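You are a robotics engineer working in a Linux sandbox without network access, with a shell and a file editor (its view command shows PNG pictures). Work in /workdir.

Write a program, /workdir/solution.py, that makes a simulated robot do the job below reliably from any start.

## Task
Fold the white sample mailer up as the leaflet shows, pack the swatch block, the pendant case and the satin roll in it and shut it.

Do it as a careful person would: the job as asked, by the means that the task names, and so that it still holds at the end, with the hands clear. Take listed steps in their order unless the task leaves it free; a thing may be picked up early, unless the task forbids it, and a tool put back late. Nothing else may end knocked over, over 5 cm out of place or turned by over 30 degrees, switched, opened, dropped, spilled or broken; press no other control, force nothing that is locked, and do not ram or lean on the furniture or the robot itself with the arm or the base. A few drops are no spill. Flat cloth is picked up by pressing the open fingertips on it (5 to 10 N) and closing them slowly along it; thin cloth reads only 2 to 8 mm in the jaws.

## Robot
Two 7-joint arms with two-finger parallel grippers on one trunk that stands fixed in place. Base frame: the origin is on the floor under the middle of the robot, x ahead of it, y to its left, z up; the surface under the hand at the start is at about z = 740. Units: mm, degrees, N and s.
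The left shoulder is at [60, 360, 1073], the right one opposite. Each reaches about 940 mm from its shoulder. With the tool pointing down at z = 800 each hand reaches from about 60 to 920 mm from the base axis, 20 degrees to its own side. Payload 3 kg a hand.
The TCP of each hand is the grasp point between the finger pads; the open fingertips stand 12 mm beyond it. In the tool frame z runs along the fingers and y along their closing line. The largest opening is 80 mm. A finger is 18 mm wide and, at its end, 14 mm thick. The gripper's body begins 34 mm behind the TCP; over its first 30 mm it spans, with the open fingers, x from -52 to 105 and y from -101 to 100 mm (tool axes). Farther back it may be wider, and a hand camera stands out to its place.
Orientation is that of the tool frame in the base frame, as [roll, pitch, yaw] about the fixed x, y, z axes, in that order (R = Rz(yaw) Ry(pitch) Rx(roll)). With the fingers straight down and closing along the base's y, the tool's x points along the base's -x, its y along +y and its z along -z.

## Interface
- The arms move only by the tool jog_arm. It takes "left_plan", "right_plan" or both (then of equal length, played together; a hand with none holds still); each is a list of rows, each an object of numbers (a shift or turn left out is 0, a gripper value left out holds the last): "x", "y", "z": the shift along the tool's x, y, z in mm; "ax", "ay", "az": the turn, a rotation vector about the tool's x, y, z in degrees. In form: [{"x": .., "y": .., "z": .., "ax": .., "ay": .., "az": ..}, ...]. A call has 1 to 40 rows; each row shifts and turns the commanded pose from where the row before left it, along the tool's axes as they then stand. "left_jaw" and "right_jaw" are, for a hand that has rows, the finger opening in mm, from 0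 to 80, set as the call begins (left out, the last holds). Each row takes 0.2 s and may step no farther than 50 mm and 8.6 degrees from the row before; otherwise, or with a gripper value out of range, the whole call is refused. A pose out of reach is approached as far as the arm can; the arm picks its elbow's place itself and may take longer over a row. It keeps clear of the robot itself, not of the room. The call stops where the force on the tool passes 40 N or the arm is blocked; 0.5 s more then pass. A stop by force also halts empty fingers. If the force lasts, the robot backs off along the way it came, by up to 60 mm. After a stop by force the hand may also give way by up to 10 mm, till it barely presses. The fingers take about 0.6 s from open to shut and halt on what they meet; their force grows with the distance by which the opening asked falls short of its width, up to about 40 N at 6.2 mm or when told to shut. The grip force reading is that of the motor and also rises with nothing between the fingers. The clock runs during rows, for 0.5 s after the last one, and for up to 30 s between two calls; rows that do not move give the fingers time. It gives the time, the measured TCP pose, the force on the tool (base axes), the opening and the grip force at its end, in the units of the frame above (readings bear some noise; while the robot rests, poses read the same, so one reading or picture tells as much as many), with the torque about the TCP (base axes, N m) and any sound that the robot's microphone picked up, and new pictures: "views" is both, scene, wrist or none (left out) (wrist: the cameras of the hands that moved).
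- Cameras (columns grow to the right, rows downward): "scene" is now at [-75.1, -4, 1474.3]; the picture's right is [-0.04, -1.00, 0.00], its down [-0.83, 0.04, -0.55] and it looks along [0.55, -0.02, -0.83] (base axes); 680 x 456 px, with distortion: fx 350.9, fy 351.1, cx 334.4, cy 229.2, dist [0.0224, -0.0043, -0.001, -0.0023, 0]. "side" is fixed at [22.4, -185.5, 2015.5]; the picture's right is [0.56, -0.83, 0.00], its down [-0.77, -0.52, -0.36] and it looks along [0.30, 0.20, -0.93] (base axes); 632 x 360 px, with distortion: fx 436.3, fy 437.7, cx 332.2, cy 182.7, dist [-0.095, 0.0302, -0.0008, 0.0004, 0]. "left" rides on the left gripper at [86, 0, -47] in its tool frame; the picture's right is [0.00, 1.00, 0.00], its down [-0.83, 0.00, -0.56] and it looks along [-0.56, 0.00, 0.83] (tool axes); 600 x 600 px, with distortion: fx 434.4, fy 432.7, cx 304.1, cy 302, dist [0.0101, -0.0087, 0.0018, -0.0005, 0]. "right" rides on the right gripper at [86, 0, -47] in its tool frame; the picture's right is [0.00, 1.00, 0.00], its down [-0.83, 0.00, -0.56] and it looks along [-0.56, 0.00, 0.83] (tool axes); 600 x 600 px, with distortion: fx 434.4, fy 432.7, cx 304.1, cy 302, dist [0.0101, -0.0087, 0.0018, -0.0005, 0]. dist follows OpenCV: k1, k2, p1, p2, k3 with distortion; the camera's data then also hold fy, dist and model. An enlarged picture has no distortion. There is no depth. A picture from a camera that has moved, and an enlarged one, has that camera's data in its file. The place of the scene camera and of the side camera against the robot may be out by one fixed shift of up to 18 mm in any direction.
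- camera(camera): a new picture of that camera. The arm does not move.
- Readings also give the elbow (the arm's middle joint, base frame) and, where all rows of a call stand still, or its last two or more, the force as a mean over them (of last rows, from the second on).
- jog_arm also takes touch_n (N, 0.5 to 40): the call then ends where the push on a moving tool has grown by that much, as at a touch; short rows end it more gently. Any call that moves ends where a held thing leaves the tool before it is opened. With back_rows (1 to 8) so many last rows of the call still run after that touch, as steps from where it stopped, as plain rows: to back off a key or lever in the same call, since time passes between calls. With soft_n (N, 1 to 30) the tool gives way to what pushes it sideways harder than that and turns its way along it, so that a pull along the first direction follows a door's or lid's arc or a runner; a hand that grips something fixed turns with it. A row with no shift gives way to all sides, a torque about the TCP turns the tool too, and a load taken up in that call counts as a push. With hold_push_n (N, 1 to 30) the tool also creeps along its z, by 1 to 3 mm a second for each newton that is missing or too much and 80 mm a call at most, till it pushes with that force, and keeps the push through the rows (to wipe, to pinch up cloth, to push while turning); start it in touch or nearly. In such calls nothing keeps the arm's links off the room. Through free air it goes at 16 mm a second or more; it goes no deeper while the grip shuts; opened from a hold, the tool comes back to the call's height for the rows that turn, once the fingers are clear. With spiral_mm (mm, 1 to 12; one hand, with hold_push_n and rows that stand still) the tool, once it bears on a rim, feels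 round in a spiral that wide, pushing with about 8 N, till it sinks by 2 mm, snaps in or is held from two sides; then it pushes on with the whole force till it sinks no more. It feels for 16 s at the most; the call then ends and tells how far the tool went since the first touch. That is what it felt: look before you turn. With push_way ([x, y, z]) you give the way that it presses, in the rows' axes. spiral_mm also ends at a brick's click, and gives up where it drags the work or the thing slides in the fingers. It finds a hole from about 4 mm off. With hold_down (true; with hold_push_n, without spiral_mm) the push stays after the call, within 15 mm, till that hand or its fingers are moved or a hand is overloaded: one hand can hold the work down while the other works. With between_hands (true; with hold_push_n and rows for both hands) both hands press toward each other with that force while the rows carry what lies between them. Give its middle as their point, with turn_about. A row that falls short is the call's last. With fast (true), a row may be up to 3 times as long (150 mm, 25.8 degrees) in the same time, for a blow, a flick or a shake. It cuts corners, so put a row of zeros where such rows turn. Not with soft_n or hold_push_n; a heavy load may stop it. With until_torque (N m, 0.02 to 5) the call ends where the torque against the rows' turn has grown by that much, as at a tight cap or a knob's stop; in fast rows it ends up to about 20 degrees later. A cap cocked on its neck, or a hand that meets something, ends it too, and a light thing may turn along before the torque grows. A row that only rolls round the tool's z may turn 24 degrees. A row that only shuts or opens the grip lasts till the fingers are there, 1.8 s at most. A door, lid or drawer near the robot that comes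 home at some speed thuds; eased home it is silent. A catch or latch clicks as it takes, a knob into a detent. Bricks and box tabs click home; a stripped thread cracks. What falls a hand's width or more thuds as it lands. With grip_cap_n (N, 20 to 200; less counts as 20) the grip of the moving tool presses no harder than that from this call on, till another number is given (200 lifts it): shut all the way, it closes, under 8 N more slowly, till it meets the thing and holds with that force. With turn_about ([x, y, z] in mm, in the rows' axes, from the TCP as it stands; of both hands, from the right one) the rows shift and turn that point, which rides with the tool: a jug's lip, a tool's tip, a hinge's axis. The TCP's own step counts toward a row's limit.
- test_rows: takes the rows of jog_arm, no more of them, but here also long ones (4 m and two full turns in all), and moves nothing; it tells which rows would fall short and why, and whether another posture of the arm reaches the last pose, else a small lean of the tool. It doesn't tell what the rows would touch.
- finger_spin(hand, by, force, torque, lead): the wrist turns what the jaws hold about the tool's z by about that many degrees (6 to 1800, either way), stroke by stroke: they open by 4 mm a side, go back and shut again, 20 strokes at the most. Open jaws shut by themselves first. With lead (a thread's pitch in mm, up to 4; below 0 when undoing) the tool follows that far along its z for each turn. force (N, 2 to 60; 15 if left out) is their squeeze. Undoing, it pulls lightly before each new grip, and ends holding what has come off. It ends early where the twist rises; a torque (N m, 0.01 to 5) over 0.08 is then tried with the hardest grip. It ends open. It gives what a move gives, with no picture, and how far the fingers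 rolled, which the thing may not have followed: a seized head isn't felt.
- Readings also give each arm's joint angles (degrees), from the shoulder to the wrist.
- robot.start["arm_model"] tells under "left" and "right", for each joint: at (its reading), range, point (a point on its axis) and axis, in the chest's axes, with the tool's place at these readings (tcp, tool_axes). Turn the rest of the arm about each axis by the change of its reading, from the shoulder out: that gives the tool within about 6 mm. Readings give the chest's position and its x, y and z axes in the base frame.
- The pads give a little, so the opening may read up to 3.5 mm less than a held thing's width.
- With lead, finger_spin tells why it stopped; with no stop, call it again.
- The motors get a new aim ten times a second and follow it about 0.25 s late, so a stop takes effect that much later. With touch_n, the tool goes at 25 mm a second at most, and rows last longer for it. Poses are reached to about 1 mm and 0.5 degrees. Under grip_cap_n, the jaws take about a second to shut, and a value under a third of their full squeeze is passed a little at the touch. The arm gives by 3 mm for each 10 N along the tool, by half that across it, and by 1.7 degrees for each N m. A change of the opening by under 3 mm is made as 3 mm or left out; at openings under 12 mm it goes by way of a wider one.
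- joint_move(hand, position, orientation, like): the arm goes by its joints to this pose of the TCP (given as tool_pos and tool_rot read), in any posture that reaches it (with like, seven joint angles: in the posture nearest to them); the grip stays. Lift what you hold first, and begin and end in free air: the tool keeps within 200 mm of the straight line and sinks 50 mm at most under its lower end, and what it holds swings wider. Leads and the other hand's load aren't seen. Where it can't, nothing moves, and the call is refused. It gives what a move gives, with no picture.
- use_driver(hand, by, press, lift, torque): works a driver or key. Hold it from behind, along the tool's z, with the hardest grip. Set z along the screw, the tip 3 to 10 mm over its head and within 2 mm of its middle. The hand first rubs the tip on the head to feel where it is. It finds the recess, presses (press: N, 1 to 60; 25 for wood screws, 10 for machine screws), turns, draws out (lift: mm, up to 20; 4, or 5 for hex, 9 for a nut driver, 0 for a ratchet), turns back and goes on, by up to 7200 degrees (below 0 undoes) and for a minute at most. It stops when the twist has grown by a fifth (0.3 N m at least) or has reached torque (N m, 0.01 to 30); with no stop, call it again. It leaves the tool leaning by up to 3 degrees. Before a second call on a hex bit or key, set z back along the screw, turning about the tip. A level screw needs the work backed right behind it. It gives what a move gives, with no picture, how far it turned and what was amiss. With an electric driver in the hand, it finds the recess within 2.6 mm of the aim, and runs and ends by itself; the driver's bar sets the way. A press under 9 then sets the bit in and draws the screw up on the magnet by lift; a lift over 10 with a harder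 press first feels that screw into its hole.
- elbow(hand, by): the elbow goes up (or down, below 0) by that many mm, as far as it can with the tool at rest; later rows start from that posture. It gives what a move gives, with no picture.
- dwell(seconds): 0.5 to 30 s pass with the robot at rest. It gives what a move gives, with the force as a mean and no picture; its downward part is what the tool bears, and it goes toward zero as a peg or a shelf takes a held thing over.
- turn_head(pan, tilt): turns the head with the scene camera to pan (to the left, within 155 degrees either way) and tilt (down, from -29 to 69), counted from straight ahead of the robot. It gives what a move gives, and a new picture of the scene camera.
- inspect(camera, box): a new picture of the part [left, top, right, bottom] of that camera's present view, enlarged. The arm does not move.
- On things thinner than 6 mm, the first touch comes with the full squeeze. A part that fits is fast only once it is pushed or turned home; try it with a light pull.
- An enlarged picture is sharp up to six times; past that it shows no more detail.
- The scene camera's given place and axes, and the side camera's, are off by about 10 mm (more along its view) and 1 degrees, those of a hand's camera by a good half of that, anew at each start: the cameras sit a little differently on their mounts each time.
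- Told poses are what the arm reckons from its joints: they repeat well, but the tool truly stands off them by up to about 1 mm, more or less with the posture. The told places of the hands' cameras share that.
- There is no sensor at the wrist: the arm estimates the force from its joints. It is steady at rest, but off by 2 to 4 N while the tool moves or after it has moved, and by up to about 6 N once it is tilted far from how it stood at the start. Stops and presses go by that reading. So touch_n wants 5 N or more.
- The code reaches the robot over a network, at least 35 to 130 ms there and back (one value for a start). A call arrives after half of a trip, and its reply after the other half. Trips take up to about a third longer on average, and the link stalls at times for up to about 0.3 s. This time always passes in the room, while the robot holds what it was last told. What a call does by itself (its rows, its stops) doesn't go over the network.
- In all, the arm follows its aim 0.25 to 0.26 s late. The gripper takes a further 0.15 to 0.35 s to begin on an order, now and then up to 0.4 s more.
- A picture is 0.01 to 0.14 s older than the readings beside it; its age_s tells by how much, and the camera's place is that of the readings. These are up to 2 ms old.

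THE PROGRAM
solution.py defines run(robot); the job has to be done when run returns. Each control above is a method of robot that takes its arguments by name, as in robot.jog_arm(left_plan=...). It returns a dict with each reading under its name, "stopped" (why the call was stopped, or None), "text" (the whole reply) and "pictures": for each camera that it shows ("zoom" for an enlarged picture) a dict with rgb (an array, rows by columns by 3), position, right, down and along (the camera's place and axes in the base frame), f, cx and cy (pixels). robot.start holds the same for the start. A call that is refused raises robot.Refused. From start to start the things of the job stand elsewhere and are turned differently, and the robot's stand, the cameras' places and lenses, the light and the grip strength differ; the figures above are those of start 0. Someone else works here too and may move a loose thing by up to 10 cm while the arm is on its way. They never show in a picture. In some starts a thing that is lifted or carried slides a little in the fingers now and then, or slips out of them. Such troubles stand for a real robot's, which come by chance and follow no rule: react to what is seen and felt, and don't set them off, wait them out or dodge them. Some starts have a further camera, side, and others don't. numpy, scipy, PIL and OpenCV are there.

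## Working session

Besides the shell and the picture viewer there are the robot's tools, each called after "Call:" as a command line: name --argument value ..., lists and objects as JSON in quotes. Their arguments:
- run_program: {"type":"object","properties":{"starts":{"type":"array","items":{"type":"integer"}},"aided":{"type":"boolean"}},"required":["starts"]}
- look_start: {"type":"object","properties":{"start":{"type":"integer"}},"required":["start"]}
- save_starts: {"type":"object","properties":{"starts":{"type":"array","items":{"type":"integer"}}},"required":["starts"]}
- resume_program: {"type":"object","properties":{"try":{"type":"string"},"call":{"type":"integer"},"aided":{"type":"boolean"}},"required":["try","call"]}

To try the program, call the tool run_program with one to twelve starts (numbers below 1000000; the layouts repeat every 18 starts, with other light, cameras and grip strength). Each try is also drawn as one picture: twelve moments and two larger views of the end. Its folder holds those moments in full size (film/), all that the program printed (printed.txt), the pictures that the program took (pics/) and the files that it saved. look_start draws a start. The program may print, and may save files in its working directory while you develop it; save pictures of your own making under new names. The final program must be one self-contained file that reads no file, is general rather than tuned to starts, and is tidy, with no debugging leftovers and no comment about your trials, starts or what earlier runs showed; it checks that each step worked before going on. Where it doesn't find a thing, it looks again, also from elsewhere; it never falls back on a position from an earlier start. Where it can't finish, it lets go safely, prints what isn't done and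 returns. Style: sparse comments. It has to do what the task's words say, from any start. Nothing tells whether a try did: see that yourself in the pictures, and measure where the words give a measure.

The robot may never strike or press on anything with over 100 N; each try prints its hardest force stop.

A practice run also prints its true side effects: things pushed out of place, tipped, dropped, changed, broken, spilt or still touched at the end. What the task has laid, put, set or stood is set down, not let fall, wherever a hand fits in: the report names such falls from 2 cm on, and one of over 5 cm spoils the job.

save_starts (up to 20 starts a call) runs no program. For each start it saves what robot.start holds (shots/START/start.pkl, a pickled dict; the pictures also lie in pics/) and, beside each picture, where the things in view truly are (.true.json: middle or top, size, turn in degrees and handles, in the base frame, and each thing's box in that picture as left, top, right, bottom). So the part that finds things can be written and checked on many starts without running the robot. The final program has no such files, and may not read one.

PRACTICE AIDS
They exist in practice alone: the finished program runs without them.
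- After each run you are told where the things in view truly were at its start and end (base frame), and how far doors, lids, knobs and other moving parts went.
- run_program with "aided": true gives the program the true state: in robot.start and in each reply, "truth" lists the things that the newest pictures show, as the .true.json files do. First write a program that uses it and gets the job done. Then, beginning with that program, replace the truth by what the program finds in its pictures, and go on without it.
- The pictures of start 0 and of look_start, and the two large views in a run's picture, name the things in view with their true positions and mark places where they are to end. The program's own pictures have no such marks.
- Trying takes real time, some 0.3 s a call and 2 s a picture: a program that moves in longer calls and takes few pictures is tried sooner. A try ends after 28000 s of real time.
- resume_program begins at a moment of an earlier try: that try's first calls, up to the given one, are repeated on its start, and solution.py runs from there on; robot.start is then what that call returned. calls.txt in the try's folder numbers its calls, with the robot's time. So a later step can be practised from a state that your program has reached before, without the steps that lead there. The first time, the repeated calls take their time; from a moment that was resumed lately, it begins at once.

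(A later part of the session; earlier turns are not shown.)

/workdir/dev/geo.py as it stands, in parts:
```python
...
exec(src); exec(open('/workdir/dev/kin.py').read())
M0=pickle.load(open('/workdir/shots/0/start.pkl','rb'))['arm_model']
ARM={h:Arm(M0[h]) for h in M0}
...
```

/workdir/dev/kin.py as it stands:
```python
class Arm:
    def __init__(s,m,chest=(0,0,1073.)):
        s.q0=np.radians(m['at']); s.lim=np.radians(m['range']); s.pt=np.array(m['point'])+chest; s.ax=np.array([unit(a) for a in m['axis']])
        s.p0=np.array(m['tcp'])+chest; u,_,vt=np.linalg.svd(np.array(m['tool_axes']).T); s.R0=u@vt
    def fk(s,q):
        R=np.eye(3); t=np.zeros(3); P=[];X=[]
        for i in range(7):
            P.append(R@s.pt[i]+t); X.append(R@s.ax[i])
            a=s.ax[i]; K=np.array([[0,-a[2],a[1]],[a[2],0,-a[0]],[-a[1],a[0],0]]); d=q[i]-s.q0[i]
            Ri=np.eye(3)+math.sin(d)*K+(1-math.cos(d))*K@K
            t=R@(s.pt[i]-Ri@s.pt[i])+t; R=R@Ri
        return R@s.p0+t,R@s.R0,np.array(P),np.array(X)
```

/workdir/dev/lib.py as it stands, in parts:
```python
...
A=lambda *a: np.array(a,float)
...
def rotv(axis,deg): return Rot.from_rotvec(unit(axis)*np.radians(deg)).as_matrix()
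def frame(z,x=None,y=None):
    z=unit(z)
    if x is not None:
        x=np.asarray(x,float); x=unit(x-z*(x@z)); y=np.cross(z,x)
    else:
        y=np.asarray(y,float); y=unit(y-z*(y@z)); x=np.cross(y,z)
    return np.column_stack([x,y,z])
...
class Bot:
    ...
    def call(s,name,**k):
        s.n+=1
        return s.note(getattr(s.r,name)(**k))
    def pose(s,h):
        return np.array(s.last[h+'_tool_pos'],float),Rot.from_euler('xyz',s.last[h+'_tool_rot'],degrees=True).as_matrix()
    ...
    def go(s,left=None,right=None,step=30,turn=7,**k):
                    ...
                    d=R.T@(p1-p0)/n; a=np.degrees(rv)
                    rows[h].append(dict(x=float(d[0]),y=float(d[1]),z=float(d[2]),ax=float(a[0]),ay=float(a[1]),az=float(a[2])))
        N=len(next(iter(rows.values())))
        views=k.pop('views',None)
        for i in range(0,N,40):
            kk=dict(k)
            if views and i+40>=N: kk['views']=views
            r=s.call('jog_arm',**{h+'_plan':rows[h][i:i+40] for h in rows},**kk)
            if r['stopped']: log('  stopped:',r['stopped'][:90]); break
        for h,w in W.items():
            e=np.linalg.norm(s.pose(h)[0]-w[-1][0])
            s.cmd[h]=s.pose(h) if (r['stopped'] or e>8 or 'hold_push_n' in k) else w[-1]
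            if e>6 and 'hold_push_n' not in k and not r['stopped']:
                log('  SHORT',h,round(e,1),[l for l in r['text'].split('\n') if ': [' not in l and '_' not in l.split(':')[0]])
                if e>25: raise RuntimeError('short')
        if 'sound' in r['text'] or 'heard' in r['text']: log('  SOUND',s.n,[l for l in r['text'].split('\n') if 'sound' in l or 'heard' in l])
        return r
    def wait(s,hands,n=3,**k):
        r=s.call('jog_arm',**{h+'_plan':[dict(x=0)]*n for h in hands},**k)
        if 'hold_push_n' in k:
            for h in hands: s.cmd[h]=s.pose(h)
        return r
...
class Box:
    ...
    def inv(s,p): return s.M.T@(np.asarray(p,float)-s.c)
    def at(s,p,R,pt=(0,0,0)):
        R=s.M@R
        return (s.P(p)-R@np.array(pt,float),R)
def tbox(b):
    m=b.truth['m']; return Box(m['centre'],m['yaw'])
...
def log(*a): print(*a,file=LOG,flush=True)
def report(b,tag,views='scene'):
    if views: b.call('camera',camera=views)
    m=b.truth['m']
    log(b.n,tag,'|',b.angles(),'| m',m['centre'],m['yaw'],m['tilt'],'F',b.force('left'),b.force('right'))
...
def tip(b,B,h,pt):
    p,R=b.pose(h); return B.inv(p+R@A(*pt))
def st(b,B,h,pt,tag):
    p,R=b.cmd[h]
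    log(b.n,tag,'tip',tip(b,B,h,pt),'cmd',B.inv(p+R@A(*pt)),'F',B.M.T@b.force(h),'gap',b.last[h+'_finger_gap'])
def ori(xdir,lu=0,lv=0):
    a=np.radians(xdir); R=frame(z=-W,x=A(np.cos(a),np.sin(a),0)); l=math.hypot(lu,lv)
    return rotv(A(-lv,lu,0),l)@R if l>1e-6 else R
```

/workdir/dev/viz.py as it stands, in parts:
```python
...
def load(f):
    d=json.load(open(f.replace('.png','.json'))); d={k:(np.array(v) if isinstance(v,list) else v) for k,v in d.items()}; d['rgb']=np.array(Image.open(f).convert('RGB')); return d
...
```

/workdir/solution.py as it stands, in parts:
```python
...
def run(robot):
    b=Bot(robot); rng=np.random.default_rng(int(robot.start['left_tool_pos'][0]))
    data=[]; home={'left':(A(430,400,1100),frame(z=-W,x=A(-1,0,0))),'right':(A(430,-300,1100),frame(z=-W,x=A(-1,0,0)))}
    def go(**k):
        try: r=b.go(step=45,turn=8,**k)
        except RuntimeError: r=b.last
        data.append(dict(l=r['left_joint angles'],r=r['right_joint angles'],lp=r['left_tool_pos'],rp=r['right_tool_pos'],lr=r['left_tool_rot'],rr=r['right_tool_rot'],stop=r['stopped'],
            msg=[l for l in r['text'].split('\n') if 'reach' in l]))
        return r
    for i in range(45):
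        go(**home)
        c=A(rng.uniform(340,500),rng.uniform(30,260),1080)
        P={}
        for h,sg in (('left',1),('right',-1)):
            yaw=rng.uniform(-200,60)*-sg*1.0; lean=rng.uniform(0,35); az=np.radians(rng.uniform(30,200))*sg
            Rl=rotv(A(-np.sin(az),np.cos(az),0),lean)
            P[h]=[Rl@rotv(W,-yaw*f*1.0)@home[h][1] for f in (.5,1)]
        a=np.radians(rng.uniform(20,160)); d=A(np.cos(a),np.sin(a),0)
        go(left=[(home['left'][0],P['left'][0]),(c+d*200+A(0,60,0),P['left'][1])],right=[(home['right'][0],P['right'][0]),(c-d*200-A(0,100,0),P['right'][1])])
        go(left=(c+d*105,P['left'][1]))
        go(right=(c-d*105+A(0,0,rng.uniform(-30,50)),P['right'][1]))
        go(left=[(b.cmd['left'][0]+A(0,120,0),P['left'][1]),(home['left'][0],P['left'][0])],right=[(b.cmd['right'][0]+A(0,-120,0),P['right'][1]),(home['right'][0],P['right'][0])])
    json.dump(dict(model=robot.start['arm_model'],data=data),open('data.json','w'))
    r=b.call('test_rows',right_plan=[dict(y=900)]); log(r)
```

```bash
cd /workdir; cat > dev/mv.py <<'EOF'
def ik(a,p,R,q,it=60,pull=.15):
    q=q.copy()
    for k in range(it):
        pp,RR,P,X=a.fk(q)
        e=np.r_[(p-pp)/300,Rot.from_matrix(R@RR.T).as_rotvec()]
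        J=np.vstack([np.cross(X,pp-P).T/300,X.T]); Ji=J.T@np.linalg.inv(J@J.T+1e-4*np.eye(6))
        d=Ji@e
        if k<it-6:
            mid=a.lim.mean(1); half=(a.lim[:,1]-a.lim[:,0])/2
            g=-((q-mid)/half)**7*2; g[2]-=q[2]*.5
            d+=(np.eye(7)-Ji@J)@g*pull
        n=np.abs(d).max()
        q=np.clip(q+d*min(1,.35/max(n,1e-9)),a.lim[:,0],a.lim[:,1])
        if n<1e-4: break
    pp,RR,_,_=a.fk(q)
    return q,np.linalg.norm(p-pp)+5*np.degrees(Rot.from_matrix(R@RR.T).magnitude())
def posture(a,poses):
    best=None
    for j7 in (-170,-45,80):
        q=np.radians([20,10,0,125,0,50,j7]); Q=[]; m=1e9
        for p,R in poses:
            q,e=ik(a,p,R,q); Q.append(q); m=min(m,np.degrees(min((q-a.lim[:,0]).min(),(a.lim[:,1]-q).min()))-e)
        if best is None or m>best[0]: best=(m,Q[0])
    return best
def jmove(b,h,pose,then=()):
    m,q=posture(b.arm[h],[pose]+list(then))
    r=b.call('joint_move',hand=h,position=[float(x) for x in pose[0]],orientation=[float(x) for x in Rot.from_matrix(pose[1]).as_euler('xyz',degrees=True)],like=[float(x) for x in np.degrees(q)])
    b.cmd[h]=pose if np.linalg.norm(b.pose(h)[0]-pose[0])<4 else b.pose(h)
    if m<5 or r['stopped']: log('  jmove',h,'margin',round(m),r['stopped'],r[h+'_joint angles'])
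def up(pose,d): return (pose[0]+A(0,0,d),pose[1])
def setup(robot):
    b=Bot(robot); b.arm={h:Arm(MODEL[h]) for h in MODEL}; return b
def park(b,h):
    p,R=b.cmd[h]; s=1 if h=='left' else -1
    b.go(**{h:(A(p[0],p[1],max(p[2],1000)),R)},step=45)
    jmove(b,h,(A(380,520 if s>0 else -330,1080),frame(z=-W,x=A(-1,0,0))))
def box(b):
    b.call('camera',camera='scene'); return tbox(b)
def touch(b,B,h,p,R,pt,above=7,n=6):
    b.go(**{h:B.at(A(*p)+A(0,0,above),R,pt)})
    r=b.go(**{h:B.at(A(*p)-A(0,0,6),R,pt)},touch_n=n,step=2)
    return tip(b,B,h,pt)[2]
def hold(b,B,h,p,R,pt=(0,0,12),n=28):
    touch(b,B,h,p,R,pt,above=10); b.wait([h],5,hold_push_n=n,hold_down=True)
def drag(b,h,c,yaw,xdir=-90):
    B=box(b); T=Box(c,yaw); R=ori(xdir); pt=(0,0,12)
    jmove(b,h,B.at((0,0,220),R,pt),[B.at((0,0,3),R,pt),T.at((0,0,3),R,pt)])
    b.go(**{h:B.at((0,0,100),R,pt),h+'_jaw':80})
    w=touch(b,B,h,(0,0,3),R,pt); b.wait([h],4,hold_push_n=12)
    w=tip(b,B,h,pt)[2]
    b.go(**{h:T.at((0,0,w),R,pt)},step=12,turn=4,hold_push_n=12)
    b.go(**{h:up(b.cmd[h],200)})
    B=box(b); log('drag',B.c,B.yaw,'wanted',c,yaw); return B
EOF
python3 - <<'EOF'
import pickle
m=pickle.load(open('/workdir/shots/0/start.pkl','rb'))['arm_model']
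open('/workdir/dev/model.py','w').write('MODEL='+repr(m)+'\n')
EOF
cat > dev/mk.sh <<'EOF'
#!/bin/bash
cd /workdir/dev; cat lib.py kin.py model.py mv.py "$@" > ../solution.py; python3 -m py_compile ../solution.py
EOF
cat > dev/s_front.py <<'EOF'
def front(b,B):
    RL=ori(90,0,15); pt=(0,0,12); u=30; q=(0,-54,12)
    hp=(-10,35,3)
    jmove(b,'left',B.at(A(*hp)+A(0,0,200),RL,pt),[B.at(hp,RL,pt)])
    hold(b,B,'left',hp,RL)
    R=ori(0,0,1)
    jmove(b,'right',B.at((u+40,-140,150),R,q),[B.at((u,-130,0),R,q),B.at((u,-30,10),R,q)])
    b.go(right=B.at((u,-130,60),R,q),right_jaw=80)
    h=touch(b,B,'right',(u,-129.5,0),R,q)-.5
    b.go(right=B.at((u,-119,h),R,q),step=2); st(b,B,'right',q,'push')
    def arc(a,r,lv=0): return B.at((u,-71.5-r*np.cos(np.radians(a)),h+r*np.sin(np.radians(a))),ori(0,0,lv),q)
    b.go(right=[arc(a,47.5,1) for a in np.arange(0,21,2.5)]); st(b,B,'right',q,'lift'); report(b,20)
    b.go(right=[arc(a,47.5,1-(a-20)*.3) for a in np.arange(20,51,2.5)]); st(b,B,'right',q,'lift'); report(b,50)
    if b.truth['m front wall']['now']<25: return False
    b.go(right=[arc(a,47.5-(a-50)*.1,-8-(a-50)*.2) for a in np.arange(50,91,4)]); st(b,B,'right',q,'lift'); report(b,90)
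    b.go(right=[arc(a,43.5,-16) for a in np.arange(90,131,4)]); st(b,B,'right',q,'lift'); report(b,130)
    b.go(left=[up(b.cmd['left'],30),B.at((-100,150,200),RL,pt)]); report(b,'free')
    b.go(right=[arc(a,43.5,-16+(a-130)*.3) for a in np.arange(130,167,4)]); st(b,B,'right',q,'lift'); report(b,166)
    b.go(right=up(b.cmd['right'],-12),touch_n=15,step=2); st(b,B,'right',q,'press'); report(b,'pressed')
    b.go(right=[arc(a,43.5,-10) for a in np.arange(166,70,-6)]+[arc(70,80,-10)]); report(b,'rel')
    return True
EOF
cat > dev/e11.py <<'EOF'
def run(robot):
    b=setup(robot); B=tbox(b)
    park(b,'right')
    B=drag(b,'left',(B.c[0]+10,max(B.c[1]+20,200)),-60)
    front(b,B)
EOF
dev/mk.sh s_front.py e11.py
```

```text
(no output)
```

Call:
run_program --starts '[3]' --aided true

```text
start 3: the program ran to its end; ended at 38 s after 24 calls; force stops 1, the hardest at 40 N; side effects: sample mailer is still touched; picture: runs/018_start3/film.png
truly, at the start (base frame, mm): white sample mailer middle [355.0, 95.0, 741.0], turned -101.0 degrees; swatch block middle [497.0, -161.0, 758.0], turned 12.0 degrees; white sample mailer inside top [359.0, 94.0, 743.0], turned -101.0 degrees; pendant case middle [510.0, -245.0, 758.0], turned 5.0 degrees; satin roll middle [522.0, -329.0, 758.0], turned 9.0 degrees; white sample mailer back wall middle [452.0, 76.0, 741.0], turned to -0.0 degrees (shut 90.0, open 0.0); mailing box lid middle [797.0, -336.0, 900.0], turned to 25.8 degrees (shut 0.0, open 125.0); white sample mailer lid middle [546.0, 58.0, 741.0], turned to 0.0 degrees (shut 90.0, open 0.0); white sample mailer left lid wing middle [572.0, 172.0, 741.0], turned to 0.0 degrees (shut 90.0, open 0.0); white sample mailer left back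 ear middle [477.0, 211.0, 741.0], turned to 0.0 degrees (shut 90.0, open 0.0); white sample mailer right lid wing middle [527.0, -57.0, 741.0], turned to 0.0 degrees (shut 90.0, open 0.0); white sample mailer right back ear middle [424.0, -58.0, 741.0], turned to 0.0 degrees (shut 90.0, open 0.0); white sample mailer tuck flap middle [637.0, 40.0, 741.0], turned to 0.0 degrees (shut 90.0, open 0.0); white sample mailer left outer wall middle [381.0, 228.0, 741.0], turned to 0.0 degrees (shut 90.0, open 0.0); white sample mailer right outer wall middle [329.0, -37.0, 741.0], turned to 0.0 degrees (shut 90.0, open 0.0); white sample mailer left wall top middle [387.0, 257.0, 741.0], turned to 0.0 degrees (shut 90.0, open 0.0)
truly, at the end (base frame, mm): white sample mailer middle [356.0, 107.0, 741.0], turned -101.0 degrees; swatch block middle [497.0, -161.0, 758.0], turned 12.0 degrees; white sample mailer inside top [360.0, 106.0, 743.0], turned -101.0 degrees; pendant case middle [510.0, -245.0, 758.0], turned 5.0 degrees; satin roll middle [522.0, -329.0, 758.0], turned 9.0 degrees; white sample mailer back wall middle [453.0, 88.0, 741.0], turned to 0.0 degrees (shut 90.0, open 0.0); white sample mailer front wall middle [260.0, 125.0, 742.0], turned to 0.1 degrees (shut 90.0, open 0.0); white sample mailer right front ear middle [236.0, -9.0, 742.0], turned to 0.0 degrees (shut 90.0, open 0.0); white sample mailer left outer wall middle [382.0, 239.0, 742.0], turned to 0.1 degrees (shut 90.0, open 0.0); white sample mailer left back ear middle [477.0, 223.0, 742.0], turned to 0.0 degrees (shut 90.0, open 0.0); white sample mailer right outer wall middle [331.0, -26.0, 742.0], turned to 0.0 degrees (shut 90.0, open 0.0); white sample mailer lid middle [547.0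, 70.0, 742.0], turned to -0.0 degrees (shut 90.0, open 0.0); white sample mailer right back ear middle [426.0, -46.0, 742.0], turned to 0.0 degrees (shut 90.0, open 0.0); white sample mailer left wall top middle [388.0, 269.0, 742.0], turned to -0.0 degrees (shut 90.0, open 0.0); white sample mailer right wall top middle [325.0, -55.0, 742.0], turned to -0.0 degrees (shut 90.0, open 0.0); white sample mailer left front ear middle [287.0, 260.0, 742.0], turned to 0.0 degrees (shut 90.0, open 0.0)
truly, parts that move: white sample mailer back wall turns from 90 (shut) to 0 (open) degrees: -0 at the start, -0 to -0 on the way, 0 at the end; mailing box lid turns from 0 (shut) to 125 (open) degrees: 25.8 at the start, 25.8 to 25.8 on the way, 25.8 at the end; white sample mailer lid turns from 90 (shut) to 0 (open) degrees: 0 at the start, 0 to 0 on the way, -0 at the end; white sample mailer left lid wing turns from 90 (shut) to 0 (open) degrees: 0 at the start, 0 to 0 on the way, 0 at the end; white sample mailer left back ear turns from 90 (shut) to 0 (open) degrees: 0 at the start, 0 to 0 on the way, 0 at the end; white sample mailer right lid wing turns from 90 (shut) to 0 (open) degrees: 0 at the start, 0 to 0 on the way, 0 at the end; white sample mailer right back ear turns from 90 (shut) to 0 (open) degrees: 0 at the start, 0 to 0 on the way, 0 at the end; white sample mailer tuck flap turns from 90 (shut) to 0 (open) degrees: 0 at the start, 0 to 0 on the way, 0 at the end
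```

```bash
cd /workdir; d=$(ls -d runs/* | tail -1); cat $d/log.txt
```

```text
  stopped: stopped in row 6 (left hand): the force on the tool changed by as much as was asked; the c
  stopped: stopped in row 6 (left hand): the force on the tool passed its limit at 40 N (the readings
drag [356. 107. 740.] -101.0 wanted (np.float64(365.0), 200) -60
  stopped: stopped in row 7 (left hand): the force on the tool changed by as much as was asked; the c
  SHORT right 8.5 ['time: 31.8', 'stops so far: 1, the hardest at 40 N']
  SHORT right 11.2 ['time: 33.5', 'stops so far: 1, the hardest at 40 N']
20 push tip [  30.1 -130.2    2.4] cmd [  30.1 -130.2    2.4] F [0.6 0.2 0.5] gap 80.0
  SHORT right 21.1 ['time: 34.3', "right hand out of reach, approached as far as the arm can: row 1 (row 1: the arm would meet the robot's body; short by 11.0 mm and 0.0 degrees)", 'stops so far: 1, the hardest at 40 N']
21 lift tip [  30.1 -130.2    2.4] cmd [  30.1 -130.2    2.4] F [0.4 0.4 0.3] gap 80.0
22 20 |  | m [356.0, 107.0, 741.0] -101.0 0 F [-2.4  5.8 29. ] [ 0.3 -0.5  0.3]
23 lift tip [  30.5 -101.7   38.4] cmd [  30.  -102.    38.3] F [ 0.6 -0.7 -0.4] gap 80.0
24 50 |  | m [356.0, 107.0, 741.0] -101.0 0 F [-2.6  6.2 29.9] [-0.8 -0.5 -0.4]
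```

View /workdir/runs/018_start3/film.png

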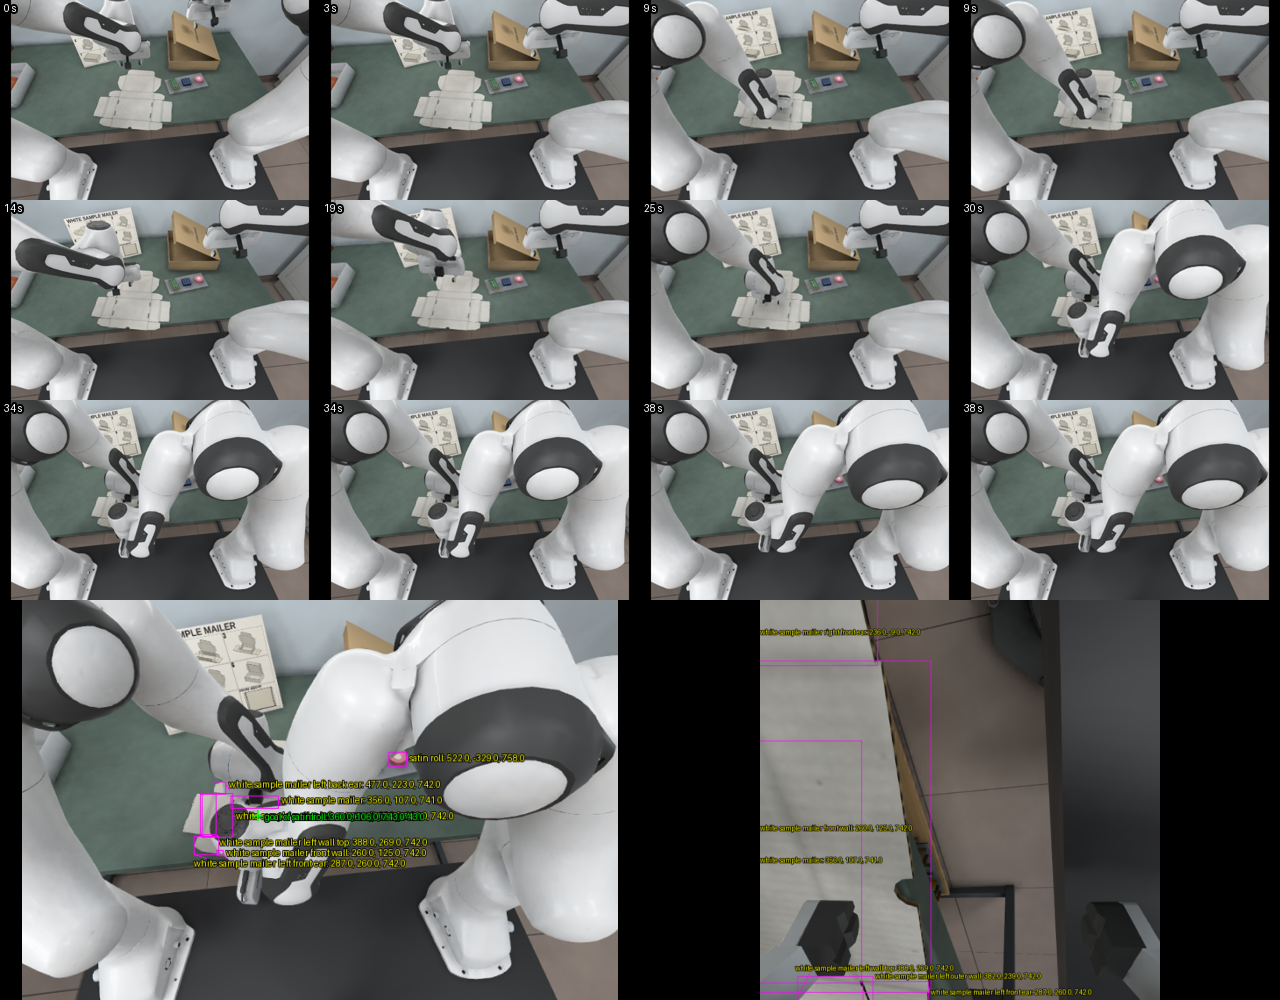

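```bash
cd /workdir; cat runs/018_start3/calls.txt | cut -c1-220
```

```text
1 0.8 s jog_arm
2 2.8 s joint_move
3 2.9 s camera
4 4.5 s joint_move
5 5.8 s jog_arm
6 7.0 s jog_arm
7 8.8 s jog_arm
8 10.2 s jog_arm
9 11.7 s jog_arm
10 13.7 s jog_arm
11 13.8 s camera
12 19.3 s joint_move
13 21.3 s jog_arm
14 23.1 s jog_arm
15 24.7 s jog_arm
16 27.5 s joint_move
17 28.8 s jog_arm
18 29.8 s jog_arm
19 31.8 s jog_arm
20 33.5 s jog_arm
21 34.3 s jog_arm
22 34.5 s camera
23 37.7 s jog_arm
24 37.8 s camera
```

```bash
cd /workdir; cat > dev/e12.py <<'EOF'
def run(robot):
    b=setup(robot); B=tbox(b); h='left'; R=ori(-90); pt=(0,0,12)
    park(b,'right')
    jmove(b,h,B.at((0,0,220),R,pt),[B.at((0,0,3),R,pt)])
    b.go(left=B.at((0,0,60),R,pt))
    w=touch(b,B,h,(0,0,3),R,pt); st(b,B,h,pt,'touch')
    w-=2.5
    b.go(left=B.at((0,0,w),R,pt)); st(b,B,h,pt,'press')
    for v in (5,10,20,30):
        b.go(left=B.at((0,v,w),R,pt),step=5); st(b,B,h,pt,'v'); report(b,v)
    for u in (5,10,20,40,60):
        b.go(left=B.at((-u,30,w),R,pt),step=5); st(b,B,h,pt,'u'); report(b,u)
    for a in (5,10,20,40):
        b.go(left=B.at((-60,30,w),rotv(W,a)@R,pt),turn=3); st(b,B,h,pt,'a'); report(b,a); log(b.last['left_torque'])
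EOF
dev/mk.sh e12.py
```

```text
(no output)
```

Call:
run_program --starts '[3]' --aided true

```text
start 3: the program ran to its end; ended at 25 s after 33 calls; force stops 3, the hardest at 40 N; side effects: sample mailer is still touched; picture: runs/019_start3/film.png
truly, at the start (base frame, mm): white sample mailer middle [355.0, 95.0, 741.0], turned -101.0 degrees; swatch block middle [497.0, -161.0, 758.0], turned 12.0 degrees; white sample mailer inside top [359.0, 94.0, 743.0], turned -101.0 degrees; pendant case middle [510.0, -245.0, 758.0], turned 5.0 degrees; satin roll middle [522.0, -329.0, 758.0], turned 9.0 degrees; white sample mailer back wall middle [452.0, 76.0, 741.0], turned to -0.0 degrees (shut 90.0, open 0.0); mailing box lid middle [797.0, -336.0, 900.0], turned to 25.8 degrees (shut 0.0, open 125.0); white sample mailer lid middle [546.0, 58.0, 741.0], turned to 0.0 degrees (shut 90.0, open 0.0); white sample mailer left lid wing middle [572.0, 172.0, 741.0], turned to 0.0 degrees (shut 90.0, open 0.0); white sample mailer left back ear middle [477.0, 211.0, 741.0], turned to 0.0 degrees (shut 90.0, open 0.0); white sample mailer right lid wing middle [527.0, -57.0, 741.0], turned to 0.0 degrees (shut 90.0, open 0.0); white sample mailer right back ear middle [424.0, -58.0, 741.0], turned to 0.0 degrees (shut 90.0, open 0.0); white sample mailer tuck flap middle [637.0, 40.0, 741.0], turned to 0.0 degrees (shut 90.0, open 0.0); white sample mailer left outer wall middle [381.0, 228.0, 741.0], turned to 0.0 degrees (shut 90.0, open 0.0); white sample mailer right outer wall middle [329.0, -37.0, 741.0], turned to 0.0 degrees (shut 90.0, open 0.0); white sample mailer left wall top middle [387.0, 257.0, 741.0], turned to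 0.0 degrees (shut 90.0, open 0.0)
truly, at the end (base frame, mm): white sample mailer middle [367.0, 107.0, 741.0], turned -100.0 degrees; swatch block middle [497.0, -161.0, 758.0], turned 12.0 degrees; white sample mailer inside top [371.0, 106.0, 743.0], turned -100.0 degrees; pendant case middle [510.0, -245.0, 758.0], turned 5.0 degrees; satin roll middle [522.0, -329.0, 758.0], turned 9.0 degrees; white sample mailer back wall middle [463.0, 89.0, 741.0], turned to 0.0 degrees (shut 90.0, open 0.0); white sample mailer left outer wall middle [391.0, 239.0, 742.0], turned to 0.0 degrees (shut 90.0, open 0.0); white sample mailer left back ear middle [487.0, 224.0, 742.0], turned to 0.0 degrees (shut 90.0, open 0.0); white sample mailer left wall top middle [396.0, 269.0, 742.0], turned to -0.0 degrees (shut 90.0, open 0.0); white sample mailer front wall middle [271.0, 124.0, 742.0], turned to 0.1 degrees (shut 90.0, open 0.0); white sample mailer left inner wall middle [402.0, 298.0, 742.0], turned to -0.0 degrees (shut 90.0, open 0.0); white sample mailer left front ear middle [296.0, 259.0, 742.0], turned to 0.0 degrees (shut 90.0, open 0.0); white sample mailer lid middle [558.0, 72.0, 742.0], turned to 0.0 degrees (shut 90.0, open 0.0); white sample mailer right outer wall middle [343.0, -26.0, 742.0], turned to 0.0 degrees (shut 90.0, open 0.0); white sample mailer left lid wing middle [582.0, 186.0, 742.0], turned to 0.0 degrees (shut 90.0, open 0.0); white sample mailer right back ear middle [437.0, -45.0, 742.0], turned to 0.0 degrees (shut 90.0, open 0.0)
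truly, parts that move: white sample mailer back wall turns from 90 (shut) to 0 (open) degrees: -0 at the start, -0 to -0 on the way, 0 at the end; mailing box lid turns from 0 (shut) to 125 (open) degrees: 25.8 at the start, 25.8 to 25.8 on the way, 25.8 at the end; white sample mailer lid turns from 90 (shut) to 0 (open) degrees: 0 at the start, 0 to 0 on the way, 0 at the end; white sample mailer left lid wing turns from 90 (shut) to 0 (open) degrees: 0 at the start, 0 to 0 on the way, 0 at the end; white sample mailer left back ear turns from 90 (shut) to 0 (open) degrees: 0 at the start, 0 to 0 on the way, 0 at the end; white sample mailer right lid wing turns from 90 (shut) to 0 (open) degrees: 0 at the start, 0 to 0 on the way, 0 at the end; white sample mailer right back ear turns from 90 (shut) to 0 (open) degrees: 0 at the start, 0 to 0 on the way, 0 at the end; white sample mailer tuck flap turns from 90 (shut) to 0 (open) degrees: 0 at the start, 0 to 0 on the way, 0 at the end
```

```bash
cd /workdir; d=$(ls -d runs/* | tail -1); cat $d/log.txt
```

```text
  stopped: stopped in row 6 (left hand): the force on the tool changed by as much as was asked; the c
6 touch tip [-0.1 -0.   3.1] cmd [-0.1 -0.   3.1] F [ 0.5 -1.6  1.9] gap 80.0
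7 press tip [-0.1 -0.   3. ] cmd [0.  0.  0.6] F [-0.1 -3.   6.9] gap 80.0
  stopped: stopped in row 1 (left hand): the force on the tool passed its limit at 40 N (the readings
8 v tip [1.2 2.8 3.3] cmd [1.2 2.8 3.3] F [-1.  -2.5  1.7] gap 79.8
9 5 |  | m [356.0, 95.0, 742.0] -101.0 0 F [-2.3  1.5  1.7] [-0.1 -0.9 -1.2]
  stopped: stopped in row 2 (left hand): the force on the tool passed its limit at 40 N (the readings
10 v tip [-0.3  7.6  3.3] cmd [-0.3  7.6  3.3] F [-1.5 -2.5  0.3] gap 80.0
11 10 |  | m [357.0, 95.0, 741.0] -101.0 0 F [-2.2  2.   0.3] [-0.1 -0.5 -0.4]
  stopped: stopped in row 3 (left hand): the force on the tool passed its limit at 40 N (the readings
12 v tip [ 1.  13.2  3.2] cmd [ 1.  13.2  3.2] F [-1.  -2.3  1.4] gap 80.0
13 20 |  | m [358.0, 94.0, 741.0] -101.0 0 F [-2.1  1.4  1.4] [ 0.5 -0.7 -0.4]
14 v tip [-0.3 29.7  3.1] cmd [ 0.  30.   0.6] F [ 1.1 -4.6  8. ] gap 79.8
15 30 |  | m [361.0, 94.0, 741.0] -101.0 0 F [-4.7 -0.2  8. ] [ 0.1 -0.5 -0.2]
16 u tip [-4.4 30.5  2.9] cmd [-5.  30.   0.6] F [ 2.6 -1.4  5.8] gap 79.8
17 5 |  | m [362.0, 95.0, 741.0] -101.0 0 F [-1.9 -2.3  5.8] [ 0.  -0.1 -0.1]
18 u tip [-9.4 30.4  2.9] cmd [-10.   30.    0.6] F [ 3.  -1.3  6.7] gap 79.8
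19 10 |  | m [362.0, 96.0, 741.0] -101.0 0 F [-1.9 -2.7  6.7] [ 0.1 -0.1 -0.2]
20 u tip [-19.4  30.4   3.2] cmd [-20.   30.    0.6] F [2.7 1.  5.6] gap 79.8
21 20 |  | m [364.0, 98.0, 741.0] -101.0 0 F [ 0.5 -2.8  5.6] [ 0.  -0.2 -0.4]
22 u tip [-39.8  30.3   3. ] cmd [-40.   30.    0.6] F [ 3.6 -1.   7.9] gap 79.8
23 40 |  | m [365.0, 102.0, 741.0] -102.0 0 F [-1.7 -3.3  7.9] [ 0.  -0.3 -0.5]
24 u tip [-60.7  29.7   3.1] cmd [-60.   30.    0.6] F [ 1.8 -1.9  7.6] gap 79.8
25 60 |  | m [367.0, 108.0, 741.0] -102.0 0 F [-2.2 -1.4  7.6] [ 0.1 -0.6 -0.9]
26 a tip [-60.4  30.3   2.9] cmd [-60.   30.    0.6] F [ 0.7 -1.7  7.2] gap 79.8
27 5 |  | m [367.0, 108.0, 741.0] -102.0 0 F [-1.8 -0.4  7.2] [ 0.4 -0.7 -1.1]
[-0.11, -0.27, 0.17]
28 a tip [-60.8  30.6   2.9] cmd [-60.   30.    0.6] F [-1.1 -0.8  5.4] gap 80.0
29 10 |  | m [367.0, 108.0, 741.0] -101.0 0 F [-0.6  1.2  5.4] [ 0.6 -0.7 -1. ]
[-0.1, -0.28, -0.08]
30 a tip [-60.3  30.7   2.9] cmd [-60.   30.    0.6] F [ 0.2 -1.2  6.5] gap 79.8
31 20 |  | m [367.0, 107.0, 741.0] -101.0 0 F [-1.2  0.   6.5] [ 1.2 -0.7 -0.9]
[-0.04, -0.11, 0.2]
32 a tip [-60.6  30.1   3. ] cmd [-60.   30.    0.6] F [-0.7 -1.5  8.4] gap 79.8
33 40 |  | m [367.0, 107.0, 741.0] -100.0 0 F [-1.3  1.   8.4] [ 1.  -0.4 -0.6]
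[-0.07, -0.15, -0.19]
```

```bash
cd /workdir; cat > dev/e12.py <<'EOF'
def run(robot):
    b=setup(robot); B=tbox(b); h='left'; pt=(0,0,12)
    park(b,'right')
    R=ori(-90)
    jmove(b,h,B.at((0,0,220),R,pt),[B.at((0,0,3),R,pt)])
    for name,R,n,d,step in (('v fast',ori(-90),8,(0,20),10),('v slow',ori(-90),8,(0,20),1),('u slow',ori(-90),8,(-20,0),1),('u slow 20',ori(-90),20,(-20,0),1),('u 20',ori(-90),20,(-20,0),5),('v slow 20',ori(-90),20,(0,-20),1),
             ('lean fwd',ori(-90,0,15),15,(0,20),3),('lean back',ori(-90,0,15),15,(0,-20),3),('lean side',ori(-90,0,15),15,(20,0),3)):
        B=box(b); b.go(left=B.at((0,0,30),R,pt))
        w=touch(b,B,h,(0,0,3),R,pt); b.wait([h],4,hold_push_n=n); st(b,B,h,pt,name); w=tip(b,B,h,pt)[2]
        r=b.go(left=B.at((*d,w),R,pt),step=step,hold_push_n=n); st(b,B,h,pt,'moved')
        if r['stopped']: log(r['stopped'])
        B2=box(b); log('   box moved',B.inv(B2.c),B2.yaw-B.yaw)
        b.go(left=up(b.cmd[h],20))
EOF
dev/mk.sh e12.py; sed -i "s/if r\['stopped'\]: log('  stopped:',r\['stopped'\]\[:90\]); break/if r['stopped']:\n                if 'as much as was asked' not in r['stopped']: log('  stopped:',s.n,r['stopped'][:100])\n                break/" dev/lib.py; dev/mk.sh e12.py
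```

```text
(no output)
```

Call:
run_program --starts '[3,6]' --aided true

```text
start 3: the program ran to its end; ended at 74 s after 75 calls; force stops 7, the hardest at 40 N; side effects: none; picture: runs/020_start3/film.png
truly, at the start (base frame, mm): white sample mailer middle [355.0, 95.0, 741.0], turned -101.0 degrees; swatch block middle [497.0, -161.0, 758.0], turned 12.0 degrees; white sample mailer inside top [359.0, 94.0, 743.0], turned -101.0 degrees; pendant case middle [510.0, -245.0, 758.0], turned 5.0 degrees; satin roll middle [522.0, -329.0, 758.0], turned 9.0 degrees; white sample mailer back wall middle [452.0, 76.0, 741.0], turned to -0.0 degrees (shut 90.0, open 0.0); mailing box lid middle [797.0, -336.0, 900.0], turned to 25.8 degrees (shut 0.0, open 125.0); white sample mailer lid middle [546.0, 58.0, 741.0], turned to 0.0 degrees (shut 90.0, open 0.0); white sample mailer left lid wing middle [572.0, 172.0, 741.0], turned to 0.0 degrees (shut 90.0, open 0.0); white sample mailer left back ear middle [477.0, 211.0, 741.0], turned to 0.0 degrees (shut 90.0, open 0.0); white sample mailer right lid wing middle [527.0, -57.0, 741.0], turned to 0.0 degrees (shut 90.0, open 0.0); white sample mailer right back ear middle [424.0, -58.0, 741.0], turned to 0.0 degrees (shut 90.0, open 0.0); white sample mailer tuck flap middle [637.0, 40.0, 741.0], turned to 0.0 degrees (shut 90.0, open 0.0); white sample mailer left outer wall middle [381.0, 228.0, 741.0], turned to 0.0 degrees (shut 90.0, open 0.0); white sample mailer right outer wall middle [329.0, -37.0, 741.0], turned to 0.0 degrees (shut 90.0, open 0.0); white sample mailer left wall top middle [387.0, 257.0, 741.0], turned to 0.0 degrees (shut 90.0, open 0.0)
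truly, at the end (base frame, mm): white sample mailer middle [349.0, 111.0, 741.0], turned -102.0 degrees; swatch block middle [497.0, -161.0, 758.0], turned 12.0 degrees; white sample mailer inside top [353.0, 110.0, 743.0], turned -102.0 degrees; pendant case middle [510.0, -245.0, 758.0], turned 5.0 degrees; satin roll middle [522.0, -329.0, 758.0], turned 9.0 degrees; white sample mailer front wall middle [254.0, 131.0, 742.0], turned to 0.2 degrees (shut 90.0, open 0.0); white sample mailer back wall middle [445.0, 90.0, 742.0], turned to 0.0 degrees (shut 90.0, open 0.0); white sample mailer left outer wall middle [377.0, 243.0, 742.0], turned to 0.3 degrees (shut 90.0, open 0.0); white sample mailer right outer wall middle [321.0, -21.0, 742.0], turned to 0.0 degrees (shut 90.0, open 0.0); white sample mailer left wall top middle [384.0, 272.0, 742.0], turned to -0.0 degrees (shut 90.0, open 0.0); white sample mailer right wall top middle [315.0, -50.0, 742.0], turned to -0.0 degrees (shut 90.0, open 0.0); white sample mailer left front ear middle [283.0, 265.0, 742.0], turned to 0.0 degrees (shut 90.0, open 0.0); white sample mailer left back ear middle [473.0, 225.0, 742.0], turned to 0.0 degrees (shut 90.0, open 0.0); white sample mailer right front ear middle [226.0, -3.0, 742.0], turned to 0.0 degrees (shut 90.0, open 0.0); white sample mailer right back ear middle [415.0, -43.0, 742.0], turned to 0.1 degrees (shut 90.0, open 0.0); white sample mailer left inner wall middle [390.0, 301.0, 742.0], turned to -0.0 degrees (shut 90.0, open 0.0)
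truly, parts that move: white sample mailer back wall turns from 90 (shut) to 0 (open) degrees: -0 at the start, -0 to -0 on the way, 0 at the end; mailing box lid turns from 0 (shut) to 125 (open) degrees: 25.8 at the start, 25.8 to 25.8 on the way, 25.8 at the end; white sample mailer lid turns from 90 (shut) to 0 (open) degrees: 0 at the start, 0 to 0 on the way, -0 at the end; white sample mailer left lid wing turns from 90 (shut) to 0 (open) degrees: 0 at the start, 0 to 0 on the way, 0 at the end; white sample mailer left back ear turns from 90 (shut) to 0 (open) degrees: 0 at the start, 0 to 0 on the way, 0 at the end; white sample mailer right lid wing turns from 90 (shut) to 0 (open) degrees: 0 at the start, 0 to 0 on the way, 0 at the end; white sample mailer right back ear turns from 90 (shut) to 0 (open) degrees: 0 at the start, 0 to 0.1 on the way, 0.1 at the end; white sample mailer tuck flap turns from 90 (shut) to 0 (open) degrees: 0 at the start, 0 to 0 on the way, 0 at the end

start 6: the program ran to its end; ended at 74 s after 75 calls; force stops 7, the hardest at 40 N; side effects: none; picture: runs/020_start6/film.png
truly, at the start (base frame, mm): white sample mailer middle [379.0, 141.0, 741.0], turned -79.0 degrees; swatch block middle [524.0, -168.0, 758.0], turned -88.0 degrees; white sample mailer inside top [383.0, 142.0, 743.0], turned -79.0 degrees; pendant case middle [439.0, -167.0, 758.0], turned -95.0 degrees; satin roll middle [354.0, -166.0, 758.0], turned -91.0 degrees; white sample mailer back wall middle [475.0, 159.0, 741.0], turned to -0.0 degrees (shut 90.0, open 0.0); white sample mailer lid middle [570.0, 178.0, 741.0], turned to 0.0 degrees (shut 90.0, open 0.0); white sample mailer left back ear middle [448.0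, 294.0, 741.0], turned to 0.0 degrees (shut 90.0, open 0.0); sample board middle [439.0, -167.0, 744.0], turned -91.0 degrees; white sample mailer left lid wing middle [551.0, 293.0, 741.0], turned to 0.0 degrees (shut 90.0, open 0.0); white sample mailer left outer wall middle [353.0, 274.0, 741.0], turned to 0.0 degrees (shut 90.0, open 0.0); mailing box lid middle [787.0, -341.0, 900.0], turned to 25.6 degrees (shut 0.0, open 125.0); white sample mailer right back ear middle [500.0, 25.0, 741.0], turned to 0.0 degrees (shut 90.0, open 0.0); white sample mailer right lid wing middle [595.0, 64.0, 741.0], turned to 0.0 degrees (shut 90.0, open 0.0); white sample mailer left wall top middle [348.0, 303.0, 741.0], turned to 0.0 degrees (shut 90.0, open 0.0); white sample mailer tuck flap middle [661.0, 195.0, 741.0], turned to 0.0 degrees (shut 90.0, open 0.0)
truly, at the end (base frame, mm): white sample mailer middle [373.0, 148.0, 741.0], turned -80.0 degrees; swatch block middle [524.0, -168.0, 758.0], turned -88.0 degrees; white sample mailer inside top [377.0, 148.0, 743.0], turned -80.0 degrees; pendant case middle [439.0, -167.0, 758.0], turned -95.0 degrees; satin roll middle [354.0, -166.0, 758.0], turned -91.0 degrees; white sample mailer back wall middle [469.0, 165.0, 741.0], turned to -0.0 degrees (shut 90.0, open 0.0); white sample mailer front wall middle [276.0, 131.0, 742.0], turned to 0.1 degrees (shut 90.0, open 0.0); white sample mailer left outer wall middle [349.0, 281.0, 742.0], turned to 0.1 degrees (shut 90.0, open 0.0); white sample mailer right outer wall middle [396.0, 15.0, 742.0], turned to 0.0 degrees (shut 90.0, open 0.0); white sample mailer left wall top middle [344.0, 310.0, 742.0], turned to -0.0 degrees (shut 90.0, open 0.0); white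 sample mailer right wall top middle [402.0, -15.0, 742.0], turned to -0.0 degrees (shut 90.0, open 0.0); white sample mailer left back ear middle [444.0, 299.0, 742.0], turned to 0.0 degrees (shut 90.0, open 0.0); white sample mailer left front ear middle [253.0, 265.0, 742.0], turned to 0.0 degrees (shut 90.0, open 0.0); white sample mailer right back ear middle [492.0, 30.0, 742.0], turned to 0.0 degrees (shut 90.0, open 0.0); white sample mailer right front ear middle [301.0, -4.0, 742.0], turned to 0.0 degrees (shut 90.0, open 0.0); white sample mailer left inner wall middle [339.0, 339.0, 742.0], turned to -0.0 degrees (shut 90.0, open 0.0)
truly, parts that move: white sample mailer back wall turns from 90 (shut) to 0 (open) degrees: -0 at the start, -0 to -0 on the way, -0 at the end; white sample mailer lid turns from 90 (shut) to 0 (open) degrees: 0 at the start, 0 to 0 on the way, 0 at the end; white sample mailer left back ear turns from 90 (shut) to 0 (open) degrees: 0 at the start, 0 to 0 on the way, 0 at the end; white sample mailer left lid wing turns from 90 (shut) to 0 (open) degrees: 0 at the start, 0 to 0 on the way, 0 at the end; white sample mailer left outer wall turns from 90 (shut) to 0 (open) degrees: 0 at the start, 0 to 0.1 on the way, 0.1 at the end; mailing box lid turns from 0 (shut) to 125 (open) degrees: 25.6 at the start, 25.6 to 25.6 on the way, 25.6 at the end; white sample mailer right back ear turns from 90 (shut) to 0 (open) degrees: 0 at the start, 0 to 0 on the way, 0 at the end; white sample mailer right lid wing turns from 90 (shut) to 0 (open) degrees: 0 at the start, 0 to 0 on the way, 0 at the end
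```

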